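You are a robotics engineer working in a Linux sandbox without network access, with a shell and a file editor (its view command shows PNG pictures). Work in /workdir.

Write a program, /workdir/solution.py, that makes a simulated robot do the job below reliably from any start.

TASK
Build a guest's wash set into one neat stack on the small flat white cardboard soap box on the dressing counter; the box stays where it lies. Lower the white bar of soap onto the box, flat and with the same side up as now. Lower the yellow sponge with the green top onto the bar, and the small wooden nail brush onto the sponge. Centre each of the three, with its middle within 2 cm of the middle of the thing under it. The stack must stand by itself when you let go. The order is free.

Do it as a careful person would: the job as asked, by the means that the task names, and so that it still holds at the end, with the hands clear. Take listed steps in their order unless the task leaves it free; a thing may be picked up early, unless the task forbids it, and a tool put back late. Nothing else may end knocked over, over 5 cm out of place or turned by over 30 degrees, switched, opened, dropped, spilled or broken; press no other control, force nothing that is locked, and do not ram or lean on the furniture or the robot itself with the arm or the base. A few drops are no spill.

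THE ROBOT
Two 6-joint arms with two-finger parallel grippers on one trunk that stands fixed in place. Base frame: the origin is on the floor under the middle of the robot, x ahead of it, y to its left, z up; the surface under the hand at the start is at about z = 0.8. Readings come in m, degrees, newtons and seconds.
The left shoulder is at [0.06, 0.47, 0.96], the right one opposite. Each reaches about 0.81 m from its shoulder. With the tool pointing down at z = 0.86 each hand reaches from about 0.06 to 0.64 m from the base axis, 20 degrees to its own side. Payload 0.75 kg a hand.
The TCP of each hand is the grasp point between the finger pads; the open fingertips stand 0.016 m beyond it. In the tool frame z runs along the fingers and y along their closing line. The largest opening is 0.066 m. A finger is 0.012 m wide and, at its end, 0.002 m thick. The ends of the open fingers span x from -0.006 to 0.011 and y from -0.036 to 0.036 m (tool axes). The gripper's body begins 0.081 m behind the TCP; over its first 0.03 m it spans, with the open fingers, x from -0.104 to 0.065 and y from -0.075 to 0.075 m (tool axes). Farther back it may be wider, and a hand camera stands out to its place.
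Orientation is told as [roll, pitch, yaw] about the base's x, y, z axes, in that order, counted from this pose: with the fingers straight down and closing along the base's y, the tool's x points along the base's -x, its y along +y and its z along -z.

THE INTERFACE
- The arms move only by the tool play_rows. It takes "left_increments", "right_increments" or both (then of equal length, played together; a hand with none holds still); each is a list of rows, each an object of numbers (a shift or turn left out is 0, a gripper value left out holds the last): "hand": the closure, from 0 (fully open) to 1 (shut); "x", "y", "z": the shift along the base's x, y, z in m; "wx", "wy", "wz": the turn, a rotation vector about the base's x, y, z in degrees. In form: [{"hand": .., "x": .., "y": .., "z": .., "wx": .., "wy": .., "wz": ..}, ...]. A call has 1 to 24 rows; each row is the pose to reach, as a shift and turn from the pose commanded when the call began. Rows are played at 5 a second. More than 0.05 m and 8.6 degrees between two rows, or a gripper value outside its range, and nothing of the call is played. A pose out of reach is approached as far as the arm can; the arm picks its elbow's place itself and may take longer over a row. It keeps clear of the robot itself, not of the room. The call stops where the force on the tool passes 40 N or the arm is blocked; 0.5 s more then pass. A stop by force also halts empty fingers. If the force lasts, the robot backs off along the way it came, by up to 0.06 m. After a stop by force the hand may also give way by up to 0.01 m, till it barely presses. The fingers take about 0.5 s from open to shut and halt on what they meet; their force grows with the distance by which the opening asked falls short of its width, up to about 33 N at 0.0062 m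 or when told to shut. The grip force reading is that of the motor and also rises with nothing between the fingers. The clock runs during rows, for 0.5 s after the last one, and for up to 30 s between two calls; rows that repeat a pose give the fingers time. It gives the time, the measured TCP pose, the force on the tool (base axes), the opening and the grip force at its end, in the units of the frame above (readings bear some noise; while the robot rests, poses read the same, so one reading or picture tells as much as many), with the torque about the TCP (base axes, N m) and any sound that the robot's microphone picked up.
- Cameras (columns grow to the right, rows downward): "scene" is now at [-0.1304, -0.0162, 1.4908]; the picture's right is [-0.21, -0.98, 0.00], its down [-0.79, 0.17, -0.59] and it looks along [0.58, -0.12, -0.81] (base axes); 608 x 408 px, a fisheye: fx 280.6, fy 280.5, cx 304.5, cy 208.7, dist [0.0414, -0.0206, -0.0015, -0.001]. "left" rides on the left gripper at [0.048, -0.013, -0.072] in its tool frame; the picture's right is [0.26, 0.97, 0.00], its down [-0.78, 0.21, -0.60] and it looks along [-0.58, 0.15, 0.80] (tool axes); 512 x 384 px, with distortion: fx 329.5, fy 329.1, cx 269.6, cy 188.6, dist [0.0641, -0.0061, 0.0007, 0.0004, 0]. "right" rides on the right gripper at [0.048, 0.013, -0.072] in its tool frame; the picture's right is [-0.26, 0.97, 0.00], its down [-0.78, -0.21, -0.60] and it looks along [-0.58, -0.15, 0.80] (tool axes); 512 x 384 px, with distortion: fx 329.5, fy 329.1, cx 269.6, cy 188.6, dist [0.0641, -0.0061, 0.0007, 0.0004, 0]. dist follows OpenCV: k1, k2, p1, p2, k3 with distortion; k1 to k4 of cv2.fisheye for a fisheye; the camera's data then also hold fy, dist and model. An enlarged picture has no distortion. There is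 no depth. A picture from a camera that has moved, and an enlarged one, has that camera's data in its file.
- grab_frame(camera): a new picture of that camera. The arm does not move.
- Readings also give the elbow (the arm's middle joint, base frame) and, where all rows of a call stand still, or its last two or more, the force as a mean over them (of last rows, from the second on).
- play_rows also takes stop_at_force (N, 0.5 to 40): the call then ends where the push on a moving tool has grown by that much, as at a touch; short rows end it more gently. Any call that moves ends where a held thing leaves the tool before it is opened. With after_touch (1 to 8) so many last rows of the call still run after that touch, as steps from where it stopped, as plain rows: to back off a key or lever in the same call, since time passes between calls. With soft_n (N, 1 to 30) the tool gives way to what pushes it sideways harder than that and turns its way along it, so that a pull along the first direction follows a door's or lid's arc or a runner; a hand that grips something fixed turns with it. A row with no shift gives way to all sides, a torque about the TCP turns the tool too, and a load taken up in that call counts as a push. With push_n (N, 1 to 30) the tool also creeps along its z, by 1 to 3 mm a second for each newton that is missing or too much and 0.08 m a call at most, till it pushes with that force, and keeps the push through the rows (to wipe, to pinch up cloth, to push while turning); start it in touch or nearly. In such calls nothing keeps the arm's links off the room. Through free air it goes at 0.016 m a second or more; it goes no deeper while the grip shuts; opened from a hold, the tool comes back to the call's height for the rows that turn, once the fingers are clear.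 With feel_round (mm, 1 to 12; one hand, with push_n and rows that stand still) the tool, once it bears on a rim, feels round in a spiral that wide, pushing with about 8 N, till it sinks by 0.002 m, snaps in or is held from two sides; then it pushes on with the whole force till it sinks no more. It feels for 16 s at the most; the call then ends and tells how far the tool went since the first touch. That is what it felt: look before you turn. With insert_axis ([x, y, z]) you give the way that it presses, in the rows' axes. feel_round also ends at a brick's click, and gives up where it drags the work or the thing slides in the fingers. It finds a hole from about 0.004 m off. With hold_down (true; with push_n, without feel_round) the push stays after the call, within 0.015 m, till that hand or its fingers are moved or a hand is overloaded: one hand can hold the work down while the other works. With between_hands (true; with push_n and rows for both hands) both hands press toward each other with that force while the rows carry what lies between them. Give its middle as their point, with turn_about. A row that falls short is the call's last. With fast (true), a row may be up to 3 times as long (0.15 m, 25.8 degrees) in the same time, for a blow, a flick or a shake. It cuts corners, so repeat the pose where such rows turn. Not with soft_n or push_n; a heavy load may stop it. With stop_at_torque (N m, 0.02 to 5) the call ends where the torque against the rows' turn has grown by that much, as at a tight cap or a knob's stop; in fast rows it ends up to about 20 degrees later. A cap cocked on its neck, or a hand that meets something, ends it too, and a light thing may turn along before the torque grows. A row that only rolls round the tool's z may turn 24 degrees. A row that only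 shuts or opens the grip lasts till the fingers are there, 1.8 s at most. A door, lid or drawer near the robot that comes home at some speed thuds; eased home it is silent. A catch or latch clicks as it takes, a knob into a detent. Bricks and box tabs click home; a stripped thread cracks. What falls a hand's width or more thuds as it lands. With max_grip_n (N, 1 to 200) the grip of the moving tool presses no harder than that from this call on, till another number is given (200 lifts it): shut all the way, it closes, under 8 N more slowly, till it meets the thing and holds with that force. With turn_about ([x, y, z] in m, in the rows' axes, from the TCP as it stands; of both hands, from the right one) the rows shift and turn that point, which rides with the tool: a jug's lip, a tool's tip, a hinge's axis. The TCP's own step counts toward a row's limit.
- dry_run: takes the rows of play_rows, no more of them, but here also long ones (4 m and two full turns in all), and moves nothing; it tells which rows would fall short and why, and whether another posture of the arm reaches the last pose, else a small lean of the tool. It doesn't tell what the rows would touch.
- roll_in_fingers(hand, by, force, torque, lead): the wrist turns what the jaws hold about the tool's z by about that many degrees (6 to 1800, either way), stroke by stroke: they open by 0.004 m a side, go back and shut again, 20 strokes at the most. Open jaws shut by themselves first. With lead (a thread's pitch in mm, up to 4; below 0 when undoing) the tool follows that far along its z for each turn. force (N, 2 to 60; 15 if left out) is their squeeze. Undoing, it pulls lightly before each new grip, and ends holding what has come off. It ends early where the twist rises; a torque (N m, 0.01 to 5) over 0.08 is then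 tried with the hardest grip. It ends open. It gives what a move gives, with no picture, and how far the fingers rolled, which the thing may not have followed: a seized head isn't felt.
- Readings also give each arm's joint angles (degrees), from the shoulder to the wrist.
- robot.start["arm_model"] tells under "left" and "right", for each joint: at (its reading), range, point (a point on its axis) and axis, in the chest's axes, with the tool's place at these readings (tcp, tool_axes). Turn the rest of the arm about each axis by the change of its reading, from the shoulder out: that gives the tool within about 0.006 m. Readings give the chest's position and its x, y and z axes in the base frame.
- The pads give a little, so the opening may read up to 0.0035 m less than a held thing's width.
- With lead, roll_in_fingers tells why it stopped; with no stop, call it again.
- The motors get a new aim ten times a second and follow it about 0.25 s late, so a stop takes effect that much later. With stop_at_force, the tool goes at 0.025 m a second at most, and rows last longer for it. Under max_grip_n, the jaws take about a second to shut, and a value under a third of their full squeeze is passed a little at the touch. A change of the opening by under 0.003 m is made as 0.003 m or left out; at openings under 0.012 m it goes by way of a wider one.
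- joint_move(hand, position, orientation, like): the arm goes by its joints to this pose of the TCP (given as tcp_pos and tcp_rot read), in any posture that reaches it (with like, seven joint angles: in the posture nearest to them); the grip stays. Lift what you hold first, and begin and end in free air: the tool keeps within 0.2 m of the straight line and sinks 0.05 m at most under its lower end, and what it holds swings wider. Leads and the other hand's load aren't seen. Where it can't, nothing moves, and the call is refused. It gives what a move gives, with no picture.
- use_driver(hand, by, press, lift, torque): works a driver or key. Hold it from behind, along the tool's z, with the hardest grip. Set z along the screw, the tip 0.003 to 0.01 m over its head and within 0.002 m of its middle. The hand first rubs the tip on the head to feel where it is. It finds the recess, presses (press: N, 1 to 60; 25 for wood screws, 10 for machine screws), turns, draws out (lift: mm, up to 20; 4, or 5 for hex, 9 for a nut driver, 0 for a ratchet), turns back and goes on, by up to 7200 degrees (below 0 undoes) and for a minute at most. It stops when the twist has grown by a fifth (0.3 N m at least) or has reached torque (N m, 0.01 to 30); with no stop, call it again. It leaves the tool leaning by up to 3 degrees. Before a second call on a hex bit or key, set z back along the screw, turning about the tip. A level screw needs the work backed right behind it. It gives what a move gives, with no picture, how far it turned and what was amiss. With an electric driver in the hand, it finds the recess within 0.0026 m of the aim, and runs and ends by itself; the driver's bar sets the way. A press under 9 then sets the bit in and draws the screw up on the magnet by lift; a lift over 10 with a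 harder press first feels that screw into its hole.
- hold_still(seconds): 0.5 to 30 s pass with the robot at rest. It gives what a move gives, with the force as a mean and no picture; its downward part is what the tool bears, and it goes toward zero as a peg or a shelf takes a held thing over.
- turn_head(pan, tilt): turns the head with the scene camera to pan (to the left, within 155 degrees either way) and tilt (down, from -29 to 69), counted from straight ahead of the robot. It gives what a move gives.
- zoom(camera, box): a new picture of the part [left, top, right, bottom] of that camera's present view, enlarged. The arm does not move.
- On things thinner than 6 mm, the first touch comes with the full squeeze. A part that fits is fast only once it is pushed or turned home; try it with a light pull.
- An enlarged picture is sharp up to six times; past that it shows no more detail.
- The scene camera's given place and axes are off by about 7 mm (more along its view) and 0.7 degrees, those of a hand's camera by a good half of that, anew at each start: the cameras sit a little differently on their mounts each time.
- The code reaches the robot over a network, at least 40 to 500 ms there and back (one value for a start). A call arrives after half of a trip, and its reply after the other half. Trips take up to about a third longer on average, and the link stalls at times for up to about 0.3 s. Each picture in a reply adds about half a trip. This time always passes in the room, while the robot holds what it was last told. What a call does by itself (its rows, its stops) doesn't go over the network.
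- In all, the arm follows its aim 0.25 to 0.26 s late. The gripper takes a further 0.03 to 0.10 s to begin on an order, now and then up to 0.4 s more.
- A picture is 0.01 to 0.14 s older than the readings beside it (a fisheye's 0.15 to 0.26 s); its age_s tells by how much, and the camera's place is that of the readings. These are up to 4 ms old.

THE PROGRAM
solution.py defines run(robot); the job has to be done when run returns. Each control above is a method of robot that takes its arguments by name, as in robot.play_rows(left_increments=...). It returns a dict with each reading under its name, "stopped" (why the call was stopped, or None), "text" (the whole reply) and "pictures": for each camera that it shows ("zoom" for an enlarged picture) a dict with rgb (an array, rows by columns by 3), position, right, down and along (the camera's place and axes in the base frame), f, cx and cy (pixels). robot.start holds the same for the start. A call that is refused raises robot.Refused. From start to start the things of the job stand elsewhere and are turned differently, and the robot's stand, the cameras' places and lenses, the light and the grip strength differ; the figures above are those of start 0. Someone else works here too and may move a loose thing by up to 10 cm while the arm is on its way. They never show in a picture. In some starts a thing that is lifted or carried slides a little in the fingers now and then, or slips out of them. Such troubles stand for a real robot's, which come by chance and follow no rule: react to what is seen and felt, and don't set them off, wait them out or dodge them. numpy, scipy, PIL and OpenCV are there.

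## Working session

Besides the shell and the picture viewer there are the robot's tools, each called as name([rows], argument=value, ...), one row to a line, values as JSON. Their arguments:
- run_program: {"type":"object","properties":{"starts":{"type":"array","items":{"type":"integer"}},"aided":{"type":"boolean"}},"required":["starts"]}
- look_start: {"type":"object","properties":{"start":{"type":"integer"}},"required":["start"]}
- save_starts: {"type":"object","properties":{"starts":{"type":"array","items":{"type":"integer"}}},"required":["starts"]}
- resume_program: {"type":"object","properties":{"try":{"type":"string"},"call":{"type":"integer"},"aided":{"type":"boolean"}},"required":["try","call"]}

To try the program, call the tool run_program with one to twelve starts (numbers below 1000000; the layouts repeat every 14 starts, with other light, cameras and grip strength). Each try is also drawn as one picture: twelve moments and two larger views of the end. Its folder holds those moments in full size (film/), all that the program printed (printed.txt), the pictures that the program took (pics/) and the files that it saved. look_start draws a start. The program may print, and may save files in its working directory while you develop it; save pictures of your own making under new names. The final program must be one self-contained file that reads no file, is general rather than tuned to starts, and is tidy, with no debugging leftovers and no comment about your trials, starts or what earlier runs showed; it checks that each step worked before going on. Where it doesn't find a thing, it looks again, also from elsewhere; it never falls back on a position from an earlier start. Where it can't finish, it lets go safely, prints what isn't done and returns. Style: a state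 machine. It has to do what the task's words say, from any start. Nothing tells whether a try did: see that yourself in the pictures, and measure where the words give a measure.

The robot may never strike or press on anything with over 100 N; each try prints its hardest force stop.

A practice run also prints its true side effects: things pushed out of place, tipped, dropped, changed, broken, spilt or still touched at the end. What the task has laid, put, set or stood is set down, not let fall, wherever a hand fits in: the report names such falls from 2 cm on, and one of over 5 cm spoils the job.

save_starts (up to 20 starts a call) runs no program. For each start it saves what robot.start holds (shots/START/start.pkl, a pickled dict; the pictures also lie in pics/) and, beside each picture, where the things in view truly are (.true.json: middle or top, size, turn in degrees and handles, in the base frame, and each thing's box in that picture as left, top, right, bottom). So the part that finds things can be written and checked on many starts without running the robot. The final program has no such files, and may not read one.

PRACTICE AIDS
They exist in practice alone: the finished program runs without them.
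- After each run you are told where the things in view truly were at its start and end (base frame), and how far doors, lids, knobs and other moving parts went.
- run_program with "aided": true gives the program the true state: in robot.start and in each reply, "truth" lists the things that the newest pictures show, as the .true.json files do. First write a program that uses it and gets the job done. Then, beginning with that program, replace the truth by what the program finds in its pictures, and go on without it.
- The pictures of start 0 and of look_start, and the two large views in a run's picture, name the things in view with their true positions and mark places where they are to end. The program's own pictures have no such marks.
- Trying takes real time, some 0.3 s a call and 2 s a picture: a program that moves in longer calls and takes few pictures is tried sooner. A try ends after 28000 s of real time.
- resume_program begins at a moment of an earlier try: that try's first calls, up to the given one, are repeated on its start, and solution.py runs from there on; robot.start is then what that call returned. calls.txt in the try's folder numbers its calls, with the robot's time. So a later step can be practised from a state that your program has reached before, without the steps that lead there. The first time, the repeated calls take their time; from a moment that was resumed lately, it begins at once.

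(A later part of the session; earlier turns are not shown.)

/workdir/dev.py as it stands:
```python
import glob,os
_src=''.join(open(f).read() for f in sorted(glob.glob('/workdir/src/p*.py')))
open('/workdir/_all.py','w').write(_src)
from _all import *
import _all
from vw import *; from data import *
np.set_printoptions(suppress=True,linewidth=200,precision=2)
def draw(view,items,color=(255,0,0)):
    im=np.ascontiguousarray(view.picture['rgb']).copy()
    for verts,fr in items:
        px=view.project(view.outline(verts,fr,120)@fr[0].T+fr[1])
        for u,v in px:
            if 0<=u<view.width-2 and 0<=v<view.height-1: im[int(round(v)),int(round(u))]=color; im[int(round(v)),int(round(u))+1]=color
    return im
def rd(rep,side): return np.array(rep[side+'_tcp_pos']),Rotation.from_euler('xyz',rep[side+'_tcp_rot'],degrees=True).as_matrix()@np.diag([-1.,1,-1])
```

View /workdir/v/face.png

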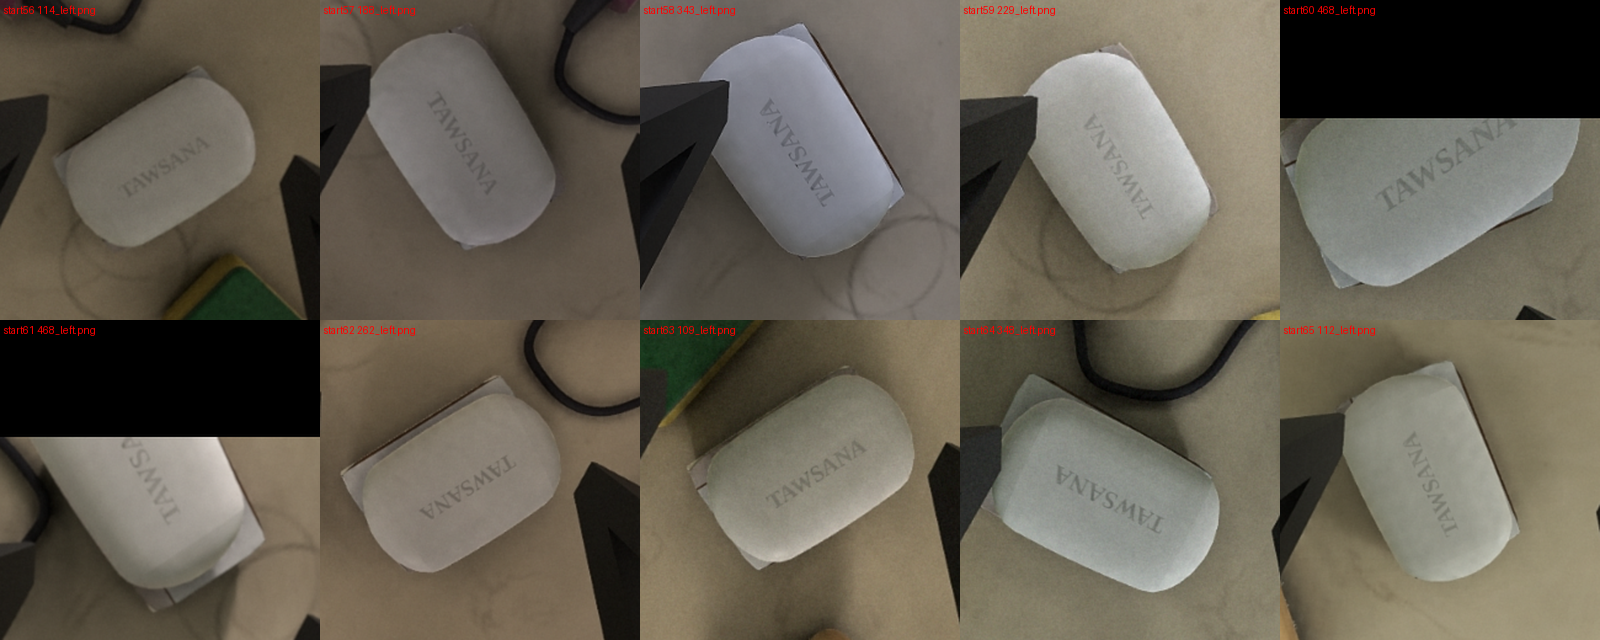

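run_program(starts=[66,67,68,69,74,75,80,81,82,83,86,87])

```text
start 66: the program ran to its end; ended at 385 s after 277 calls; force stops 0; side effects: none; picture: runs/027_start66/film.png
truly, at the start (base frame, m): bar of soap middle [0.493, -0.039, 0.815], turned 0.0 degrees; soap box middle [0.359, 0.114, 0.817], turned 176.0 degrees; sponge middle [0.391, 0.261, 0.816]; nail brush middle [0.343, -0.051, 0.817], turned 0.0 degrees; silver bangle middle [0.585, -0.135, 0.806], turned -90.0 degrees; gold ring middle [0.62, -0.02, 0.807], turned -90.0 degrees; trinket dish middle [0.62, -0.02, 0.809], turned -90.0 degrees; wide counter drawer middle [0.491, -0.19, 0.685], slid to 0.0 (shut 0.0, open 0.41); dryer switch middle [0.652, 0.171, 0.847], slid to -0.0 (shut 0.0, open 0.014); comb middle [0.64, -0.265, 0.802], turned -52.0 degrees; cleaner start key middle [0.757, -0.17, 0.902], slid to -0.0 (shut 0.0, open 0.002)
truly, at the end (base frame, m): bar of soap middle [0.359, 0.116, 0.849], turned -3.0 degrees; soap box middle [0.359, 0.114, 0.817], turned 176.0 degrees; sponge middle [0.357, 0.116, 0.88]; nail brush middle [0.355, 0.122, 0.912], turned -4.0 degrees; lid middle [0.625, -0.425, 0.848], turned -80.0 degrees; powder brush middle [0.65, 0.39, 0.873], turned -90.0 degrees; body butter jar middle [0.625, -0.425, 0.825], turned -80.0 degrees; pink hair roller middle [0.62, -0.55, 0.834], turned -90.0 degrees; pink hair roller middle [0.605, -0.615, 0.834], turned -90.0 degrees; toothbrush head middle [0.714, -0.395, 0.992], turned -90.0 degrees; toothbrush button middle [0.7, -0.395, 0.904], slid to -0.0 (shut 0.0, open 0.002); top middle drawer middle [0.492, 0.28, 0.667], slid to 0.0 (shut 0.0, open 0.41); comb middle [0.64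, -0.265, 0.802], turned -52.0 degrees; electric toothbrush middle [0.715, -0.395, 0.884], turned -90.0 degrees
truly, parts that move: wide counter drawer slides from 0 (shut) to 410 (open) mm: 0 at the start, 0 to 0 on the way, 0 at the end; dryer switch slides from 0 (shut) to 14 (open) mm: -0 at the start, -0 to -0 on the way, -0 at the end; cleaner start key slides from 0 (shut) to 2 (open) mm: -0 at the start, -0 to -0 on the way, -0 at the end; top middle drawer slides from 0 (shut) to 410 (open) mm: 0 at the start, 0 to 0 on the way, 0 at the end; toothbrush button slides from 0 (shut) to 2 (open) mm: -0 at the start, -0 to -0 on the way, -0 at the end; jewelry cleaner lid turns from 0 (shut) to 104 (open) degrees: -0 at the start, -0 to -0 on the way, -0 at the end; second middle drawer slides from 0 (shut) to 410 (open) mm: 0 at the start, 0 to 0 on the way, 0 at the end
The stack stands.

start 67: the program ran to its end; ended at 1144 s after 869 calls; force stops 0; side effects: none; picture: runs/027_start67/film.png
truly, at the start (base frame, m): bar of soap middle [0.399, -0.025, 0.815], turned 0.0 degrees; soap box middle [0.465, 0.119, 0.817], turned 172.0 degrees; sponge middle [0.353, 0.139, 0.816]; nail brush middle [0.475, 0.047, 0.817], turned 0.0 degrees; dryer switch middle [0.652, 0.221, 0.847], slid to -0.0 (shut 0.0, open 0.014); powder brush middle [0.65, 0.44, 0.873], turned -90.0 degrees; plum hair dryer middle [0.687, 0.277, 0.833], turned -90.0 degrees; top middle drawer middle [0.492, 0.33, 0.667], slid to 0.0 (shut 0.0, open 0.41); gold ring middle [0.62, 0.03, 0.807], turned -90.0 degrees; trinket dish middle [0.62, 0.03, 0.809], turned -90.0 degrees; silver bangle middle [0.585, -0.085, 0.806], turned -90.0 degrees; wide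 counter drawer middle [0.491, -0.14, 0.685], slid to 0.0 (shut 0.0, open 0.41)
truly, at the end (base frame, m): bar of soap middle [0.468, 0.111, 0.849], turned 2.0 degrees; soap box middle [0.465, 0.113, 0.817], turned 175.0 degrees; sponge middle [0.457, 0.123, 0.878]; nail brush middle [0.45, 0.127, 0.911], turned -17.0 degrees; lid middle [0.625, -0.375, 0.848], turned -80.0 degrees; powder brush middle [0.65, 0.44, 0.873], turned -90.0 degrees; pink hair roller middle [0.62, -0.5, 0.834], turned -90.0 degrees; body butter jar middle [0.625, -0.375, 0.825], turned -80.0 degrees; pink hair roller middle [0.605, -0.565, 0.834], turned -90.0 degrees; toothbrush head middle [0.714, -0.345, 0.992], turned -90.0 degrees; toothbrush button middle [0.7, -0.345, 0.904], slid to -0.0 (shut 0.0, open 0.002); top middle drawer middle [0.492, 0.33, 0.667], slid to 0.0 (shut 0.0, open 0.41); dryer switch middle [0.652, 0.221, 0.847], slid to -0.0 (shut 0.0, open 0.014)
truly, parts that move: dryer switch slides from 0 (shut) to 14 (open) mm: -0 at the start, -0 to -0 on the way, -0 at the end; top middle drawer slides from 0 (shut) to 410 (open) mm: 0 at the start, 0 to 0 on the way, 0 at the end; wide counter drawer slides from 0 (shut) to 410 (open) mm: 0 at the start, 0 to 0 on the way, 0 at the end; toothbrush button slides from 0 (shut) to 2 (open) mm: -0 at the start, -0 to -0 on the way, -0 at the end; cleaner start key slides from 0 (shut) to 2 (open) mm: -0 at the start, -0 to -0 on the way, -0 at the end; jewelry cleaner lid turns from 0 (shut) to 104 (open) degrees: -0 at the start, -0 to -0 on the way, -0 at the end; second middle drawer slides from 0 (shut) to 410 (open) mm: 0 at the start, 0 to 0 on the way, 0 at the end
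GRASP: a move was stopped: stopped in row 3 (left hand): the held thing left the tool; the commanded pose is now the measured one
CARRY: the sponge has swung in the fingers
GRASP: the sponge slides in the fingers
CARRY: the sponge has swung in the fingers
GRASP: the fingers do not close on the sponge
CARRY: the sponge has swung in the fingers
CARRY: the sponge has swung in the fingers
CARRY: the sponge has swung in the fingers
The stack stands.

start 68: the program ran to its end; ended at 465 s after 293 calls; force stops 0; side effects: none; picture: runs/027_start68/film.png
truly, at the start (base frame, m): bar of soap middle [0.415, 0.026, 0.815], turned 0.0 degrees; soap box middle [0.533, 0.174, 0.817], turned -120.0 degrees; sponge middle [0.408, 0.171, 0.816]; nail brush middle [0.429, -0.072, 0.817], turned 0.0 degrees; dryer switch middle [0.702, 0.221, 0.847], slid to -0.0 (shut 0.0, open 0.014); top middle drawer middle [0.542, 0.33, 0.667], slid to 0.0 (shut 0.0, open 0.41); gold ring middle [0.67, 0.03, 0.807], turned -90.0 degrees; trinket dish middle [0.67, 0.03, 0.809], turned -90.0 degrees; powder brush middle [0.7, 0.44, 0.873], turned -90.0 degrees; silver bangle middle [0.635, -0.085, 0.806], turned -90.0 degrees
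truly, at the end (base frame, m): bar of soap middle [0.533, 0.173, 0.849], turned -120.0 degrees; soap box middle [0.533, 0.174, 0.817], turned -120.0 degrees; sponge middle [0.53, 0.171, 0.88]; nail brush middle [0.531, 0.17, 0.912], turned 70.0 degrees; lid middle [0.675, -0.375, 0.848], turned -80.0 degrees; powder brush middle [0.7, 0.44, 0.873], turned -90.0 degrees; pink hair roller middle [0.67, -0.5, 0.834], turned -90.0 degrees; pink hair roller middle [0.655, -0.565, 0.834], turned -90.0 degrees; body butter jar middle [0.675, -0.375, 0.825], turned -80.0 degrees; top middle drawer middle [0.542, 0.33, 0.667], slid to 0.0 (shut 0.0, open 0.41)
truly, parts that move: dryer switch slides from 0 (shut) to 14 (open) mm: -0 at the start, -0 to -0 on the way, -0 at the end; top middle drawer slides from 0 (shut) to 410 (open) mm: 0 at the start, 0 to 0 on the way, 0 at the end; wide counter drawer slides from 0 (shut) to 410 (open) mm: 0 at the start, 0 to 0 on the way, 0 at the end; cleaner start key slides from 0 (shut) to 2 (open) mm: -0 at the start, -0 to -0 on the way, -0 at the end; jewelry cleaner lid turns from 0 (shut) to 104 (open) degrees: -0 at the start, -0 to -0 on the way, -0 at the end; second middle drawer slides from 0 (shut) to 410 (open) mm: 0 at the start, 0 to 0 on the way, 0 at the end; toothbrush button slides from 0 (shut) to 2 (open) mm: -0 at the start, -0 to -0 on the way, -0 at the end
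The stack stands.

start 69: the program ran to its end; ended at 375 s after 289 calls; force stops 0; side effects: none; picture: runs/027_start69/film.png
truly, at the start (base frame, m): bar of soap middle [0.497, -0.058, 0.815], turned 0.0 degrees; soap box middle [0.478, 0.134, 0.817], turned 95.0 degrees; sponge middle [0.314, 0.242, 0.816]; nail brush middle [0.386, -0.03, 0.817], turned 0.0 degrees; powder brush middle [0.65, 0.39, 0.873], turned -90.0 degrees; silver bangle middle [0.585, -0.135, 0.806], turned -90.0 degrees; gold ring middle [0.62, -0.02, 0.807], turned -90.0 degrees; trinket dish middle [0.62, -0.02, 0.809], turned -90.0 degrees; wide counter drawer middle [0.491, -0.19, 0.685], slid to 0.0 (shut 0.0, open 0.41); top middle drawer middle [0.492, 0.28, 0.667], slid to 0.0 (shut 0.0, open 0.41); plum hair dryer middle [0.687, 0.227, 0.833], turned -90.0 degrees; comb middle [0.64, -0.265, 0.802], turned -52.0 degrees; cleaner start key middle [0.757, -0.17, 0.902], slid to -0.0 (shut 0.0, open 0.002)
truly, at the end (base frame, m): bar of soap middle [0.476, 0.133, 0.849], turned 96.0 degrees; soap box middle [0.478, 0.134, 0.817], turned 95.0 degrees; sponge middle [0.472, 0.135, 0.88]; nail brush middle [0.48, 0.135, 0.913], turned -85.0 degrees; lid middle [0.625, -0.425, 0.848], turned -80.0 degrees; powder brush middle [0.65, 0.39, 0.873], turned -90.0 degrees; body butter jar middle [0.625, -0.425, 0.825], turned -80.0 degrees; pink hair roller middle [0.62, -0.55, 0.834], turned -90.0 degrees; pink hair roller middle [0.605, -0.615, 0.834], turned -90.0 degrees; toothbrush head middle [0.714, -0.395, 0.992], turned -90.0 degrees; toothbrush button middle [0.7, -0.395, 0.904], slid to -0.0 (shut 0.0, open 0.002); top middle drawer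 middle [0.492, 0.28, 0.667], slid to 0.0 (shut 0.0, open 0.41); comb middle [0.64, -0.265, 0.802], turned -52.0 degrees; electric toothbrush middle [0.715, -0.395, 0.884], turned -90.0 degrees
truly, parts that move: wide counter drawer slides from 0 (shut) to 410 (open) mm: 0 at the start, 0 to 0 on the way, 0 at the end; top middle drawer slides from 0 (shut) to 410 (open) mm: 0 at the start, 0 to 0 on the way, 0 at the end; cleaner start key slides from 0 (shut) to 2 (open) mm: -0 at the start, -0 to -0 on the way, -0 at the end; toothbrush button slides from 0 (shut) to 2 (open) mm: -0 at the start, -0 to -0 on the way, -0 at the end; dryer switch slides from 0 (shut) to 14 (open) mm: -0 at the start, -0 to -0 on the way, -0 at the end; jewelry cleaner lid turns from 0 (shut) to 104 (open) degrees: -0 at the start, -0 to -0 on the way, -0 at the end; second middle drawer slides from 0 (shut) to 410 (open) mm: 0 at the start, 0 to 0 on the way, 0 at the end
The stack stands.

start 74: the program ran to its end; ended at 512 s after 367 calls; force stops 0; side effects: none; picture: runs/027_start74/film.png
truly, at the start (base frame, m): bar of soap middle [0.518, 0.018, 0.815], turned 0.0 degrees; soap box middle [0.507, 0.116, 0.817], turned 149.0 degrees; sponge middle [0.467, 0.239, 0.816]; nail brush middle [0.416, -0.106, 0.817], turned 0.0 degrees; silver bangle middle [0.635, -0.135, 0.806], turned -90.0 degrees; gold ring middle [0.67, -0.02, 0.807], turned -90.0 degrees; trinket dish middle [0.67, -0.02, 0.809], turned -90.0 degrees; wide counter drawer middle [0.541, -0.19, 0.685], slid to 0.0 (shut 0.0, open 0.41); dryer switch middle [0.702, 0.171, 0.847], slid to -0.0 (shut 0.0, open 0.014); powder brush middle [0.7, 0.39, 0.873], turned -90.0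 degrees; comb middle [0.69, -0.265, 0.802], turned -52.0 degrees; top middle drawer middle [0.542, 0.28, 0.667], slid to 0.0 (shut 0.0, open 0.41)
truly, at the end (base frame, m): bar of soap middle [0.511, 0.096, 0.849], turned -16.0 degrees; soap box middle [0.507, 0.116, 0.817], turned 149.0 degrees; sponge middle [0.51, 0.103, 0.879]; nail brush middle [0.51, 0.114, 0.911], turned 158.0 degrees; lid middle [0.675, -0.425, 0.848], turned -80.0 degrees; powder brush middle [0.7, 0.39, 0.873], turned -90.0 degrees; body butter jar middle [0.675, -0.425, 0.825], turned -80.0 degrees; pink hair roller middle [0.67, -0.55, 0.834], turned -90.0 degrees; pink hair roller middle [0.655, -0.615, 0.834], turned -90.0 degrees
truly, parts that move: wide counter drawer slides from 0 (shut) to 410 (open) mm: 0 at the start, 0 to 0 on the way, 0 at the end; dryer switch slides from 0 (shut) to 14 (open) mm: -0 at the start, -0 to -0 on the way, -0 at the end; top middle drawer slides from 0 (shut) to 410 (open) mm: 0 at the start, 0 to 0 on the way, 0 at the end; cleaner start key slides from 0 (shut) to 2 (open) mm: -0 at the start, -0 to -0 on the way, -0 at the end; jewelry cleaner lid turns from 0 (shut) to 104 (open) degrees: -0 at the start, -0 to -0 on the way, -0 at the end; second middle drawer slides from 0 (shut) to 410 (open) mm: 0 at the start, 0 to 0 on the way, 0 at the end; toothbrush button slides from 0 (shut) to 2 (open) mm: -0 at the start, -0 to -0 on the way, -0 at the end
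CARRY: a move was stopped: stopped in row 12 (left hand): the held thing left the tool; the commanded pose is now the measured one
GRASP: the sponge slides in the fingers
AIM: the soap has moved
The stack stands.

start 75: the program ran to its end; ended at 828 s after 523 calls; force stops 0; side effects: none; picture: runs/027_start75/film.png
truly, at the start (base frame, m): bar of soap middle [0.437, -0.055, 0.815], turned 0.0 degrees; soap box middle [0.497, 0.147, 0.817], turned 102.0 degrees; sponge middle [0.361, 0.099, 0.816]; nail brush middle [0.368, 0.029, 0.817], turned 0.0 degrees; silver bangle middle [0.585, -0.135, 0.806], turned -90.0 degrees; dryer switch middle [0.652, 0.171, 0.847], slid to -0.0 (shut 0.0, open 0.014); powder brush middle [0.65, 0.39, 0.873], turned -90.0 degrees; gold ring middle [0.62, -0.02, 0.807], turned -90.0 degrees; trinket dish middle [0.62, -0.02, 0.809], turned -90.0 degrees; top middle drawer middle [0.492, 0.28, 0.667], slid to 0.0 (shut 0.0, open 0.41); wide counter drawer middle [0.491, -0.19, 0.685], slid to 0.0 (shut 0.0, open 0.41); comb middle [0.64, -0.265, 0.802], turned -52.0 degrees; plum hair dryer middle [0.687, 0.227, 0.833], turned -90.0 degrees; cleaner start key middle [0.757, -0.17, 0.902], slid to -0.0 (shut 0.0, open 0.002)
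truly, at the end (base frame, m): bar of soap middle [0.497, 0.147, 0.849], turned 103.0 degrees; soap box middle [0.497, 0.147, 0.817], turned 102.0 degrees; sponge middle [0.488, 0.145, 0.879]; nail brush middle [0.496, 0.152, 0.912], turned -85.0 degrees; lid middle [0.625, -0.425, 0.848], turned -80.0 degrees; powder brush middle [0.65, 0.39, 0.873], turned -90.0 degrees; body butter jar middle [0.625, -0.425, 0.825], turned -80.0 degrees; pink hair roller middle [0.62, -0.55, 0.834], turned -90.0 degrees; pink hair roller middle [0.605, -0.615, 0.834], turned -90.0 degrees; toothbrush head middle [0.714, -0.395, 0.992], turned -90.0 degrees; toothbrush button middle [0.7, -0.395, 0.904], slid to -0.0 (shut 0.0, open 0.002); comb middle [0.64, -0.265, 0.802], turned -52.0 degrees; electric toothbrush middle [0.715, -0.395, 0.884], turned -90.0 degrees; top middle drawer middle [0.492, 0.28, 0.667], slid to 0.0 (shut 0.0, open 0.41)
truly, parts that move: dryer switch slides from 0 (shut) to 14 (open) mm: -0 at the start, -0 to -0 on the way, -0 at the end; top middle drawer slides from 0 (shut) to 410 (open) mm: 0 at the start, 0 to 0 on the way, 0 at the end; wide counter drawer slides from 0 (shut) to 410 (open) mm: 0 at the start, 0 to 0 on the way, 0 at the end; cleaner start key slides from 0 (shut) to 2 (open) mm: -0 at the start, -0 to -0 on the way, -0 at the end; toothbrush button slides from 0 (shut) to 2 (open) mm: -0 at the start, -0 to -0 on the way, -0 at the end; jewelry cleaner lid turns from 0 (shut) to 104 (open) degrees: -0 at the start, -0 to -0 on the way, -0 at the end; second middle drawer slides from 0 (shut) to 410 (open) mm: 0 at the start, 0 to 0 on the way, 0 at the end
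CARRY: a move was stopped: stopped in row 5 (left hand): the held thing left the tool; the commanded pose is now the measured one
CARRY: a move was stopped: stopped in row 6 (left hand): the held thing left the tool; the commanded pose is now the measured one
GRASP: the sponge slides in the fingers
The stack stands.

start 80: the program ran to its end; ended at 550 s after 381 calls; force stops 0; side effects: none; picture: runs/027_start80/film.png
truly, at the start (base frame, m): bar of soap middle [0.493, -0.039, 0.815], turned 0.0 degrees; soap box middle [0.359, 0.114, 0.817], turned 176.0 degrees; sponge middle [0.391, 0.261, 0.816]; nail brush middle [0.343, -0.051, 0.817], turned 0.0 degrees; powder brush middle [0.65, 0.39, 0.873], turned -90.0 degrees; silver bangle middle [0.585, -0.135, 0.806], turned -90.0 degrees; gold ring middle [0.62, -0.02, 0.807], turned -90.0 degrees; trinket dish middle [0.62, -0.02, 0.809], turned -90.0 degrees; wide counter drawer middle [0.491, -0.19, 0.685], slid to 0.0 (shut 0.0, open 0.41); plum hair dryer middle [0.687, 0.227, 0.833], turned -90.0 degrees; top middle drawer middle [0.492, 0.28, 0.667], slid to 0.0 (shut 0.0, open 0.41); comb middle [0.64, -0.265, 0.802], turned -52.0 degrees; measuring jug middle [0.76, 0.58, 0.872], turned -160.0 degrees; lid middle [0.625, -0.425, 0.848], turned -80.0 degrees
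truly, at the end (base frame, m): bar of soap middle [0.358, 0.117, 0.849], turned -3.0 degrees; soap box middle [0.359, 0.114, 0.817], turned 177.0 degrees; sponge middle [0.359, 0.124, 0.879]; nail brush middle [0.356, 0.127, 0.912], turned 176.0 degrees; lid middle [0.625, -0.425, 0.848], turned -80.0 degrees; powder brush middle [0.65, 0.39, 0.873], turned -90.0 degrees; body butter jar middle [0.625, -0.425, 0.825], turned -80.0 degrees; pink hair roller middle [0.62, -0.55, 0.834], turned -90.0 degrees; pink hair roller middle [0.605, -0.615, 0.834], turned -90.0 degrees; toothbrush head middle [0.714, -0.395, 0.992], turned -90.0 degrees; top middle drawer middle [0.492, 0.28, 0.667], slid to 0.0 (shut 0.0, open 0.41); comb middle [0.64, -0.265, 0.802], turned -52.0 degrees; electric toothbrush middle [0.715, -0.395, 0.884], turned -90.0 degrees
truly, parts that move: wide counter drawer slides from 0 (shut) to 410 (open) mm: 0 at the start, 0 to 0 on the way, 0 at the end; top middle drawer slides from 0 (shut) to 410 (open) mm: 0 at the start, 0 to 0 on the way, 0 at the end; cleaner start key slides from 0 (shut) to 2 (open) mm: -0 at the start, -0 to -0 on the way, -0 at the end; dryer switch slides from 0 (shut) to 14 (open) mm: -0 at the start, -0 to -0 on the way, -0 at the end; jewelry cleaner lid turns from 0 (shut) to 104 (open) degrees: -0 at the start, -0 to -0 on the way, -0 at the end; second middle drawer slides from 0 (shut) to 410 (open) mm: 0 at the start, 0 to 0 on the way, 0 at the end
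APPROACH: the soap has moved
The stack stands.

start 81: the program ran to its end; ended at 443 s after 281 calls; force stops 0; side effects: none; picture: runs/027_start81/film.png
truly, at the start (base frame, m): bar of soap middle [0.399, -0.025, 0.815], turned 0.0 degrees; soap box middle [0.465, 0.119, 0.817], turned 172.0 degrees; sponge middle [0.353, 0.139, 0.816]; nail brush middle [0.475, 0.047, 0.817], turned 0.0 degrees; dryer switch middle [0.652, 0.221, 0.847], slid to -0.0 (shut 0.0, open 0.014); powder brush middle [0.65, 0.44, 0.873], turned -90.0 degrees; silver bangle middle [0.585, -0.085, 0.806], turned -90.0 degrees; gold ring middle [0.62, 0.03, 0.807], turned -90.0 degrees; trinket dish middle [0.62, 0.03, 0.809], turned -90.0 degrees; plum hair dryer middle [0.687, 0.277, 0.833], turned -90.0 degrees; top middle drawer middle [0.492, 0.33, 0.667], slid to 0.0 (shut 0.0, open 0.41); wide counter drawer middle [0.491, -0.14, 0.685], slid to 0.0 (shut 0.0, open 0.41)
truly, at the end (base frame, m): bar of soap middle [0.466, 0.121, 0.849], turned -8.0 degrees; soap box middle [0.465, 0.119, 0.817], turned 172.0 degrees; sponge middle [0.466, 0.13, 0.879]; nail brush middle [0.461, 0.133, 0.912], turned -9.0 degrees; lid middle [0.625, -0.375, 0.848], turned -80.0 degrees; powder brush middle [0.65, 0.44, 0.873], turned -90.0 degrees; pink hair roller middle [0.62, -0.5, 0.834], turned -90.0 degrees; body butter jar middle [0.625, -0.375, 0.825], turned -80.0 degrees; pink hair roller middle [0.605, -0.565, 0.834], turned -90.0 degrees; top middle drawer middle [0.492, 0.33, 0.667], slid to 0.0 (shut 0.0, open 0.41); toothbrush head middle [0.714, -0.345, 0.992], turned -90.0 degrees; toothbrush button middle [0.7, -0.345, 0.904], slid to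 -0.0 (shut 0.0, open 0.002); dryer switch middle [0.652, 0.221, 0.847], slid to -0.0 (shut 0.0, open 0.014)
truly, parts that move: dryer switch slides from 0 (shut) to 14 (open) mm: -0 at the start, -0 to -0 on the way, -0 at the end; top middle drawer slides from 0 (shut) to 410 (open) mm: 0 at the start, 0 to 0 on the way, 0 at the end; wide counter drawer slides from 0 (shut) to 410 (open) mm: 0 at the start, 0 to 0 on the way, 0 at the end; toothbrush button slides from 0 (shut) to 2 (open) mm: -0 at the start, -0 to -0 on the way, -0 at the end; cleaner start key slides from 0 (shut) to 2 (open) mm: -0 at the start, -0 to -0 on the way, -0 at the end; jewelry cleaner lid turns from 0 (shut) to 104 (open) degrees: -0 at the start, -0 to -0 on the way, -0 at the end; second middle drawer slides from 0 (shut) to 410 (open) mm: 0 at the start, 0 to 0 on the way, 0 at the end
The stack stands.

start 82: the program ran to its end; ended at 519 s after 398 calls; force stops 0; side effects: none; picture: runs/027_start82/film.png
truly, at the start (base frame, m): bar of soap middle [0.415, 0.026, 0.815], turned 0.0 degrees; soap box middle [0.533, 0.174, 0.817], turned -120.0 degrees; sponge middle [0.408, 0.171, 0.816]; nail brush middle [0.429, -0.072, 0.817], turned 0.0 degrees; silver bangle middle [0.635, -0.085, 0.806], turned -90.0 degrees; wide counter drawer middle [0.541, -0.14, 0.685], slid to 0.0 (shut 0.0, open 0.41); gold ring middle [0.67, 0.03, 0.807], turned -90.0 degrees; trinket dish middle [0.67, 0.03, 0.809], turned -90.0 degrees; comb middle [0.69, -0.215, 0.802], turned -52.0 degrees
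truly, at the end (base frame, m): bar of soap middle [0.534, 0.173, 0.849], turned -120.0 degrees; soap box middle [0.533, 0.174, 0.817], turned -120.0 degrees; sponge middle [0.533, 0.173, 0.88]; nail brush middle [0.534, 0.172, 0.912], turned 71.0 degrees; lid middle [0.675, -0.375, 0.848], turned -80.0 degrees; powder brush middle [0.7, 0.44, 0.873], turned -90.0 degrees; pink hair roller middle [0.67, -0.5, 0.834], turned -90.0 degrees; pink hair roller middle [0.655, -0.565, 0.834], turned -90.0 degrees; body butter jar middle [0.675, -0.375, 0.825], turned -80.0 degrees; top middle drawer middle [0.542, 0.33, 0.667], slid to 0.0 (shut 0.0, open 0.41)
truly, parts that move: wide counter drawer slides from 0 (shut) to 410 (open) mm: 0 at the start, 0 to 0 on the way, 0 at the end; dryer switch slides from 0 (shut) to 14 (open) mm: -0 at the start, -0 to -0 on the way, -0 at the end; top middle drawer slides from 0 (shut) to 410 (open) mm: 0 at the start, 0 to 0 on the way, 0 at the end; cleaner start key slides from 0 (shut) to 2 (open) mm: -0 at the start, -0 to -0 on the way, -0 at the end; jewelry cleaner lid turns from 0 (shut) to 104 (open) degrees: -0 at the start, -0 to -0 on the way, -0 at the end; toothbrush button slides from 0 (shut) to 2 (open) mm: -0 at the start, -0 to -0 on the way, -0 at the end
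APPROACH: the soap has moved
GRASP: the sponge slides in the fingers
The stack stands.

start 83: the program ran to its end; ended at 373 s after 287 calls; force stops 0; side effects: none; picture: runs/027_start83/film.png
truly, at the start (base frame, m): bar of soap middle [0.497, -0.058, 0.815], turned 0.0 degrees; soap box middle [0.478, 0.134, 0.817], turned 95.0 degrees; sponge middle [0.314, 0.242, 0.816]; nail brush middle [0.386, -0.03, 0.817], turned 0.0 degrees; pink hair roller middle [0.605, -0.615, 0.834], turned -90.0 degrees; pink hair roller middle [0.62, -0.55, 0.834], turned -90.0 degrees; top right drawer middle [0.492, -0.65, 0.668], slid to 0.0 (shut 0.0, open 0.41); hand mirror middle [0.642, -0.75, 0.806], turned -48.0 degrees; lid middle [0.625, -0.425, 0.848], turned -80.0 degrees; body butter jar middle [0.625, -0.425, 0.825], turned -80.0 degrees; dryer switch middle [0.652, 0.171, 0.847], slid to -0.0 (shut 0.0, open 0.014); pink hair roller middle [0.791, -0.682, 0.864], turned -90.0 degrees; toothbrush head middle [0.714, -0.395, 0.992], turned -90.0 degrees
truly, at the end (base frame, m): bar of soap middle [0.479, 0.133, 0.849], turned 96.0 degrees; soap box middle [0.478, 0.134, 0.817], turned 95.0 degrees; sponge middle [0.47, 0.138, 0.879]; nail brush middle [0.474, 0.138, 0.912], turned -80.0 degrees; lid middle [0.625, -0.425, 0.848], turned -80.0 degrees; powder brush middle [0.65, 0.39, 0.873], turned -90.0 degrees; body butter jar middle [0.625, -0.425, 0.825], turned -80.0 degrees; pink hair roller middle [0.62, -0.55, 0.834], turned -90.0 degrees; pink hair roller middle [0.605, -0.615, 0.834], turned -90.0 degrees; toothbrush head middle [0.714, -0.395, 0.992], turned -90.0 degrees; toothbrush button middle [0.7, -0.395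, 0.904], slid to -0.0 (shut 0.0, open 0.002); top middle drawer middle [0.492, 0.28, 0.667], slid to 0.0 (shut 0.0, open 0.41); comb middle [0.64, -0.265, 0.802], turned -52.0 degrees; electric toothbrush middle [0.715, -0.395, 0.884], turned -90.0 degrees
truly, parts that move: top right drawer slides from 0 (shut) to 410 (open) mm: 0 at the start, 0 to 0 on the way, 0 at the end; dryer switch slides from 0 (shut) to 14 (open) mm: -0 at the start, -0 to -0 on the way, -0 at the end; top middle drawer slides from 0 (shut) to 410 (open) mm: 0 at the start, 0 to 0 on the way, 0 at the end; toothbrush button slides from 0 (shut) to 2 (open) mm: -0 at the start, -0 to -0 on the way, -0 at the end; wide counter drawer slides from 0 (shut) to 410 (open) mm: 0 at the start, 0 to 0 on the way, 0 at the end; cleaner start key slides from 0 (shut) to 2 (open) mm: -0 at the start, -0 to -0 on the way, -0 at the end; jewelry cleaner lid turns from 0 (shut) to 104 (open) degrees: -0 at the start, -0 to -0 on the way, -0 at the end; second middle drawer slides from 0 (shut) to 410 (open) mm: 0 at the start, 0 to 0 on the way, 0 at the end
The stack stands.

start 86: the program ran to its end; ended at 458 s after 348 calls; force stops 0; side effects: none; picture: runs/027_start86/film.png
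truly, at the start (base frame, m): bar of soap middle [0.404, -0.082, 0.815], turned 0.0 degrees; soap box middle [0.486, 0.136, 0.817], turned 104.0 degrees; sponge middle [0.326, 0.235, 0.816]; nail brush middle [0.416, -0.015, 0.817], turned 0.0 degrees; silver bangle middle [0.585, -0.135, 0.806], turned -90.0 degrees; powder brush middle [0.65, 0.39, 0.873], turned -90.0 degrees; gold ring middle [0.62, -0.02, 0.807], turned -90.0 degrees; trinket dish middle [0.62, -0.02, 0.809], turned -90.0 degrees; dryer switch middle [0.652, 0.171, 0.847], slid to -0.0 (shut 0.0, open 0.014); wide counter drawer middle [0.491, -0.19, 0.685], slid to 0.0 (shut 0.0, open 0.41); top middle drawer middle [0.492, 0.28, 0.667], slid to 0.0 (shut 0.0, open 0.41); plum hair dryer middle [0.687, 0.227, 0.833], turned -90.0 degrees; comb middle [0.64, -0.265, 0.802], turned -52.0 degrees
truly, at the end (base frame, m): bar of soap middle [0.485, 0.135, 0.849], turned 105.0 degrees; soap box middle [0.486, 0.136, 0.817], turned 104.0 degrees; sponge middle [0.481, 0.133, 0.879]; nail brush middle [0.487, 0.138, 0.913], turned -75.0 degrees; lid middle [0.625, -0.425, 0.848], turned -80.0 degrees; powder brush middle [0.65, 0.39, 0.873], turned -90.0 degrees; body butter jar middle [0.625, -0.425, 0.825], turned -80.0 degrees; pink hair roller middle [0.62, -0.55, 0.834], turned -90.0 degrees; pink hair roller middle [0.605, -0.615, 0.834], turned -90.0 degrees; toothbrush head middle [0.714, -0.395, 0.992], turned -90.0 degrees; top middle drawer middle [0.492, 0.28, 0.667], slid to 0.0 (shut 0.0, open 0.41); comb middle [0.64, -0.265, 0.802], turned -52.0 degrees; electric toothbrush middle [0.715, -0.395, 0.884], turned -90.0 degrees
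truly, parts that move: dryer switch slides from 0 (shut) to 14 (open) mm: -0 at the start, -0 to -0 on the way, -0 at the end; wide counter drawer slides from 0 (shut) to 410 (open) mm: 0 at the start, 0 to 0 on the way, 0 at the end; top middle drawer slides from 0 (shut) to 410 (open) mm: 0 at the start, 0 to 0 on the way, 0 at the end; cleaner start key slides from 0 (shut) to 2 (open) mm: -0 at the start, -0 to -0 on the way, -0 at the end; jewelry cleaner lid turns from 0 (shut) to 104 (open) degrees: -0 at the start, -0 to -0 on the way, -0 at the end; second middle drawer slides from 0 (shut) to 410 (open) mm: 0 at the start, 0 to 0 on the way, 0 at the end
The stack stands.

start 87: the program ran to its end; ended at 1037 s after 697 calls; force stops 0; side effects: nail brush on the floor; nail brush was dropped, not set down; picture: runs/027_start87/film.png
truly, at the start (base frame, m): bar of soap middle [0.497, -0.085, 0.815], turned 0.0 degrees; soap box middle [0.433, 0.138, 0.817], turned -76.0 degrees; sponge middle [0.404, 0.03, 0.816]; nail brush middle [0.363, -0.12, 0.817], turned 0.0 degrees; silver bangle middle [0.585, -0.185, 0.806], turned -90.0 degrees; dryer switch middle [0.652, 0.121, 0.847], slid to -0.0 (shut 0.0, open 0.014); gold ring middle [0.62, -0.07, 0.807], turned -90.0 degrees; trinket dish middle [0.62, -0.07, 0.809], turned -90.0 degrees; top middle drawer middle [0.492, 0.23, 0.667], slid to 0.0 (shut 0.0, open 0.41); wide counter drawer middle [0.491, -0.24, 0.685], slid to 0.0 (shut 0.0, open 0.41); powder brush middle [0.65, 0.34, 0.873], turned -90.0 degrees; comb middle [0.64, -0.315, 0.802], turned -52.0 degrees; plum hair dryer middle [0.687, 0.177, 0.833], turned -90.0 degrees
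truly, at the end (base frame, m): bar of soap middle [0.422, 0.137, 0.849], turned 106.0 degrees; soap box middle [0.433, 0.138, 0.817], turned -76.0 degrees; sponge middle [0.317, 0.099, 0.816]; nail brush middle [0.222, 0.166, 0.018], turned -71.0 degrees; lid middle [0.625, -0.475, 0.848], turned -80.0 degrees; powder brush middle [0.65, 0.34, 0.873], turned -90.0 degrees; body butter jar middle [0.625, -0.475, 0.825], turned -80.0 degrees; toothbrush head middle [0.714, -0.445, 0.992], turned -90.0 degrees; pink hair roller middle [0.62, -0.6, 0.834], turned -90.0 degrees; comb middle [0.64, -0.315, 0.802], turned -52.0 degrees; silver bangle middle [0.585, -0.185, 0.806], turned -90.0 degrees; pink hair roller middle [0.605, -0.665, 0.834], turned -90.0 degrees; wide counter drawer middle [0.491, -0.24, 0.685], slid to 0.0 (shut 0.0, open 0.41); electric toothbrush middle [0.715, -0.445, 0.884], turned -90.0 degrees
truly, parts that move: dryer switch slides from 0 (shut) to 14 (open) mm: -0 at the start, -0 to -0 on the way, -0 at the end; top middle drawer slides from 0 (shut) to 410 (open) mm: 0 at the start, 0 to 0 on the way, 0 at the end; wide counter drawer slides from 0 (shut) to 410 (open) mm: 0 at the start, 0 to 0 on the way, 0 at the end; cleaner start key slides from 0 (shut) to 2 (open) mm: -0 at the start, -0 to -0 on the way, -0 at the end; jewelry cleaner lid turns from 0 (shut) to 104 (open) degrees: -0 at the start, -0 to -0 on the way, -0 at the end; second middle drawer slides from 0 (shut) to 410 (open) mm: 0 at the start, 0 to 0 on the way, 0 at the end; toothbrush button slides from 0 (shut) to 2 (open) mm: -0 at the start, -0 to -0 on the way, -0 at the end
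CARRY: a move was stopped: stopped in row 4 (right hand): the held thing left the tool; the commanded pose is now the measured one
APPROACH: the soap has moved
CARRY: a move was stopped: stopped in row 5 (left hand): the held thing left the tool; the commanded pose is now the measured one
CARRY: a move was stopped: stopped in row 4 (left hand): the held thing left the tool; the commanded pose is now the measured one
Not done: sponge, brush
```

```bash
cd /workdir && md5sum solution.py final_v22.py && cat debug.py && cat rp.py && cat t_v.py
```

```text
03ff8dfbd97bca7bb66117f80d460ae2  solution.py
03ff8dfbd97bca7bb66117f80d460ae2  final_v22.py


# DEBUG
import pickle, sys, traceback
np.set_printoptions(suppress=True, linewidth=200, precision=1)
_N = {'soap box': 'box', 'bar of soap': 'soap', 'sponge': 'sponge', 'nail brush': 'brush'}
_T, _LOG, _F, _C = {}, [], [], []
_print = print
def print(*a): _F.append(' '.join(map(str, a)))
def _truth(rep):
    t = rep.get('truth') or []
    if isinstance(t, dict): t = t.get('things', sum([v.get('things', []) if isinstance(v, dict) else v for v in t.values() if not isinstance(v, float)], []))
    for o in t:
        if o['name'] in _N:
            if 'corners' in o:
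                c = np.array(o['corners']); _C[:] = [c]
                d = min([a - b for i, a in enumerate(c) for b in c[:i]], key=lambda d: abs(np.linalg.norm(d) - 0.09))
                yaw = np.degrees(np.arctan2(d[1], d[0])); tilt = f"+{(o['top_z'] - o['centre'][2]) * 1e3 - 16:.0f}"
            else: yaw, tilt = o['yaw'], o.get('tilt')
            _T[_N[o['name']]] = (np.array(o['centre']), yaw, tilt)
def _tt(): return ' '.join(f"{n}({c[0]*1e3:.0f},{c[1]*1e3:.0f},{c[2]*1e3:.0f},y{y:.0f},t{t})" for n, (c, y, t) in _T.items())
_call = Rig.call
def call(self, control, **kw):
    self.n = getattr(self, 'n', 0) + 1
    try: return _call(self, control, **kw)
    finally:
        _truth(self.readings)
        _LOG.append(('call', self.n, control, kw, {k: v for k, v in self.readings.items() if k not in ('pictures', 'truth', 'arm_model')}, dict(self.commands), dict(_T)))
Rig.call = call
_look = Arm.look
def look(self):
    v = _look(self); self.seen = v
    return v
Arm.look = look
def _snap(arm):
    v = arm.seen; pic = dict(v.picture); pic['rgb'] = cv2.imencode('.png', pic['rgb'])[1]
    return dict(n=arm.rig.n, pic=pic, side=arm.side, pose=arm.pose, opening=arm.opening, offset=arm.camera_offset, counter=arm.counter, truth=dict(_T))
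def _sp(g): return {n: (s.x, s.y, s.z, s.yaw, s.tilt_x, s.tilt_y, POSTURES[n].index(s.shape)) for n, s in g.items()}
_fit0 = Sighting._fit
def _fit1(self, *a):
    r = _fit0(self, *a); self.sure.append(round(float(confirmed(r[3])), 2)); self.last = r; return r
Sighting._fit = _fit1
def _sight(name):
    f = getattr(Sighting, name)
    def g(self):
        before = (self.error.copy(), self.covariance.copy(), self.drift.copy(), name); self.sure = []
        try: return f(self)
        finally:
            _LOG.append(('sight', _snap(self.arm), _sp(self.last[2] if self.sure else {n: self.things[n] for n in self.names}), _sp(self.things), before, self.error.copy(), self.sure))
            print('   #%d' % self.arm.rig.n, self.names[-1], self.sure, 't', self.error[:3] * 1e3, 'w', self.error[3:], 'z', round(self.arm.pose[1][2] * 1e3))
    setattr(Sighting, name, g)
_sight('find'); _sight('follow')
_cal = Arm.calibrate
def _cal1(self):
    r = _cal(self); print('   cal', self.side, r, self.camera_offset * 1e3); return r
Arm.calibrate = _cal1
def _inhand(job, tag, look=True):
    arm, n = job.arm, job.move.name
    if look: arm.look(); _LOG.append(('pic', _snap(arm), n, job.held, tag))
    if n in _T: print('   hand', tag, '#%d' % arm.rig.n, ((_T[n][0] - arm.pose[1]) @ arm.pose[0] - job.r0) * 1e3, 'yaw', round(wrap(_T[n][1] - angles_of(arm.pose[0])[0] - job.y0, 180)), 'tilt', _T[n][2], 'w', arm.opening)
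_interpret = interpret
def interpret(view, pile, *a):
    r = _interpret(view, pile, *a); pic = dict(view.picture); pic['rgb'] = cv2.imencode('.png', pic['rgb'])[1]
    _LOG.append(('survey', pic, _sp(pile), _sp(r), dict(_T)))
    print('   seen', ' '.join(f"{n}({s.x*1e3:.0f},{s.y*1e3:.0f},{s.z*1e3:.0f},y{s.yaw:.0f},p{POSTURES[n].index(s.shape)})" for n, s in r.items()), '| true', _tt())
    return r
def _rel():
    out = []
    for lo, up in zip(LAYERS, LAYERS[1:]):
        if lo in _T and up in _T and _T[up][0][2] > _T[lo][0][2] + 0.015:
            d = (_T[up][0] - _T[lo][0]) @ turn(UP * _T['soap'][1]) * 1e3
            out.append(f"{up}({d[0]:.0f},{d[1]:.0f},{d[2]:.0f},y{wrap(_T[up][1] - _T[lo][1], 180):.0f},t{_T[up][2]})")
    return ' '.join(out)
def _wrap(name):
    f = getattr(Job, name)
    def g(self):
        print(' ' + name.upper(), '#%d' % getattr(self.rig, 'n', 0), 't', self.rig.readings['clock'])
        if name == 'grasp' and self.move.name in _T:
            c = _T[self.move.name]; self.r0 = (c[0] - self.arm.pose[1]) @ self.arm.pose[0]; self.y0 = c[1] - angles_of(self.arm.pose[0])[0]
        if name == 'release':
            g_ = self.release_pose(); print('   at', (self.arm.pose[1] - g_[1]) * 1e3, angles_of(self.arm.pose[0]) - angles_of(g_[0])); _inhand(self, 'down', False); print('   before', _rel())
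        r = f(self)
        if name in ('grasp', 'carry'): _inhand(self, name, PICS)
        if name == 'survey': print('   stack', _rel())
        if name == 'shove': self.arm.look(); print('   shoved', _tt())
        return r
    setattr(Job, name, g)
PICS = False
_begin = Job.begin
def _begin1(self, m):
    print(' MOVE', m.name + ('' if m.grip.force else '-SHOVE') + '-FLIP' * bool(m.target.is_overturned) + '-p%d' % POSTURES[m.name].index(m.source.shape) * (m.source.shape is not POSTURES[m.name][0]), m.side, m.grip.heading, m.grip.lean, f'c{m.cost:.0f}', *[f"({s.x*1e3:.0f},{s.y*1e3:.0f},{s.z*1e3:.0f},y{s.yaw:.0f})" for s in (m.source, m.target)])
    return _begin(self, m)
Job.begin = _begin1
_glimpse = Job.glimpse_rest
def _gl(self):
    r = _glimpse(self); print(' GLIMPSE', r, dict(self.doubts), {n: (round(s.x * 1e3), round(s.y * 1e3), round(s.yaw)) for n, s in self.things.items()}); return r
Job.glimpse_rest = _gl
INJECT = 0
_rng, _drops = [], []
_carry = Job.carry
def _carry1(self):
    if not _rng: _rng.append(np.random.default_rng(int(abs(self.rig.robot.start['left_tcp_pos'][0]) * 1e4 + abs(self.rig.robot.start['right_tcp_pos'][1]) * 1e7) + INJECT))
    if INJECT and self.move.name not in _drops and self.move.target.is_stacked and _rng[0].random() < 0.75:
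        _drops.append(self.move.name); arm = self.arm
        def play(poses, opening=None, **o):
            del arm.play
            d = np.array([np.linalg.norm((compose(p, self.held)[1] - self.move.target.point)[:2]) for p in poses])
            k = int(np.argmin(np.abs(d - _rng[0].uniform(0.025, 0.09)))); arm.play(poses[:k + 1] + [poses[k]])
            arm.set_opening(FULL_OPENING); arm.look(); print(f'!! dropped {self.move.name} at {d[k] * 1e3:.0f}', _tt()); raise Trouble('injected')
        arm.play = play
    return _carry(self)
Job.carry = _carry1
for _s in State:
    if hasattr(Job, _s.name.lower()): _wrap(_s.name.lower())
RESUME = False
_init = Job.__init__
def _init1(self, robot):
    _init(self, robot)
    if RESUME:
        self.head_view(*HEAD_VIEWS[0]); self.failed_states.append(State.CARRY); self.move = True
        for lo, n in zip((None,) + LAYERS, LAYERS):
            c, y, _ = _T[n]
            if lo and (c[2] < _T[lo][0][2] + 0.025 or np.linalg.norm((c - _T[lo][0])[:2]) > 0.03): break
            self.pile[n] = Spot(POSTURES[n][0], c[0], c[1], self.pile[lo].top if lo else COUNTER_Z, y)
Job.__init__ = _init1
_run = run
def run(robot):
    _truth(robot.start)
    try: _run(robot)
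    except Exception: _F.append(traceback.format_exc()); _print(traceback.format_exc()[-200:])
    open('log.txt', 'w').write('\n'.join(_F) + '\n'); pickle.dump(_LOG, open('log.pkl', 'wb'))
    _print('; '.join(l[:46] for l in _F if not l.startswith((' ', 'Traceback')) and 'injected' not in l), _rel())
_overlap = overlap
def overlap(a, b):
    r = _overlap(a, b); print('   overlap', round(float(r), 2)); return r
_reseated = reseated
def reseated(arm, shape, held):
    r = _reseated(arm, shape, held); print('   reseat', r is not held, arm.pose[0] @ (r[1] - held[1]) * 1e3)
    _LOG.append(('pic', _snap(arm), next(n for n in POSTURES if shape in POSTURES[n]), r, 'reseat')); return r
from dev import *
import glob
def log(run): return pickle.load(open(glob.glob(f'runs/{run}*/log.pkl')[0] if not run.startswith('runs') else run,'rb'))
def unpic(p): p=dict(p); p['rgb']=cv2.imdecode(p['rgb'],1); return p
class FakeArm:
    def __init__(s,sn): s.sn=sn; s.pose=sn['pose']; s.opening=sn['opening']; s.side=sn['side']; s.camera_offset=sn['offset']; s.counter=sn['counter']; s.rig=s
    def picture(s,*a,**k): return unpic(s.sn['pic'])
    def look(s): s.seen=Arm.look(s); return s.seen
def spots(d): return {n:Spot(POSTURES[n][v[6] if len(v)>6 else 0],*v[:6]) for n,v in d.items()}
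def label(im,t): cv2.putText(im,t,(4,16),0,.55,(255,255,0),2); return im
def show(e):
    if e[0]=='survey':
        v=View(unpic(e[1])); return draw(v,[(s.shape.vertices,s.frame) for n,s in spots(e[3]).items()])
    a=FakeArm(e[1]); v=a.look()
    if e[0]=='sight': return label(draw(v.shifted(motion(e[5],a.pose[1])),[(s.shape.vertices,s.frame) for n,s in spots(e[2]).items()]),f"#{e[1]['n']} {e[6]}")
    return label(draw(v,[(POSTURES[e[2]][0].vertices,compose(a.pose,e[4] or e[3]))]),f"#{e[1]['n']} held")
def pick(L,ns): return [e for e in L if e[0] in('sight','held') and e[1]['n'] in ns]
from rp import *
import sys
ims=[]
for a in sys.argv[1:]:
    r,ns=a.split(':'); L=log(r)
    for n in map(int,ns.split(',')):
        e=min([e for e in L if e[0] in('sight','pic')],key=lambda e:abs(e[1]['n']-n))
        ar=FakeArm(e[1]); v=ar.look()
        if e[0]=='sight': im=draw(v.shifted(motion(e[5],ar.pose[1])),[(s.shape.vertices,s.frame) for k,s in spots(e[2]).items()])
        else: im=draw(v,[(POSTURES[e[2]][0].vertices,compose(ar.pose,e[3]))]) if e[3] is not None else v.picture['rgb'].copy()
        ims.append(label(im,f"{r[-2:]} #{e[1]['n']} {e[0]}"))
sheet(ims,3,'v/a.png',gamma=0.8,scale=0.8)
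```

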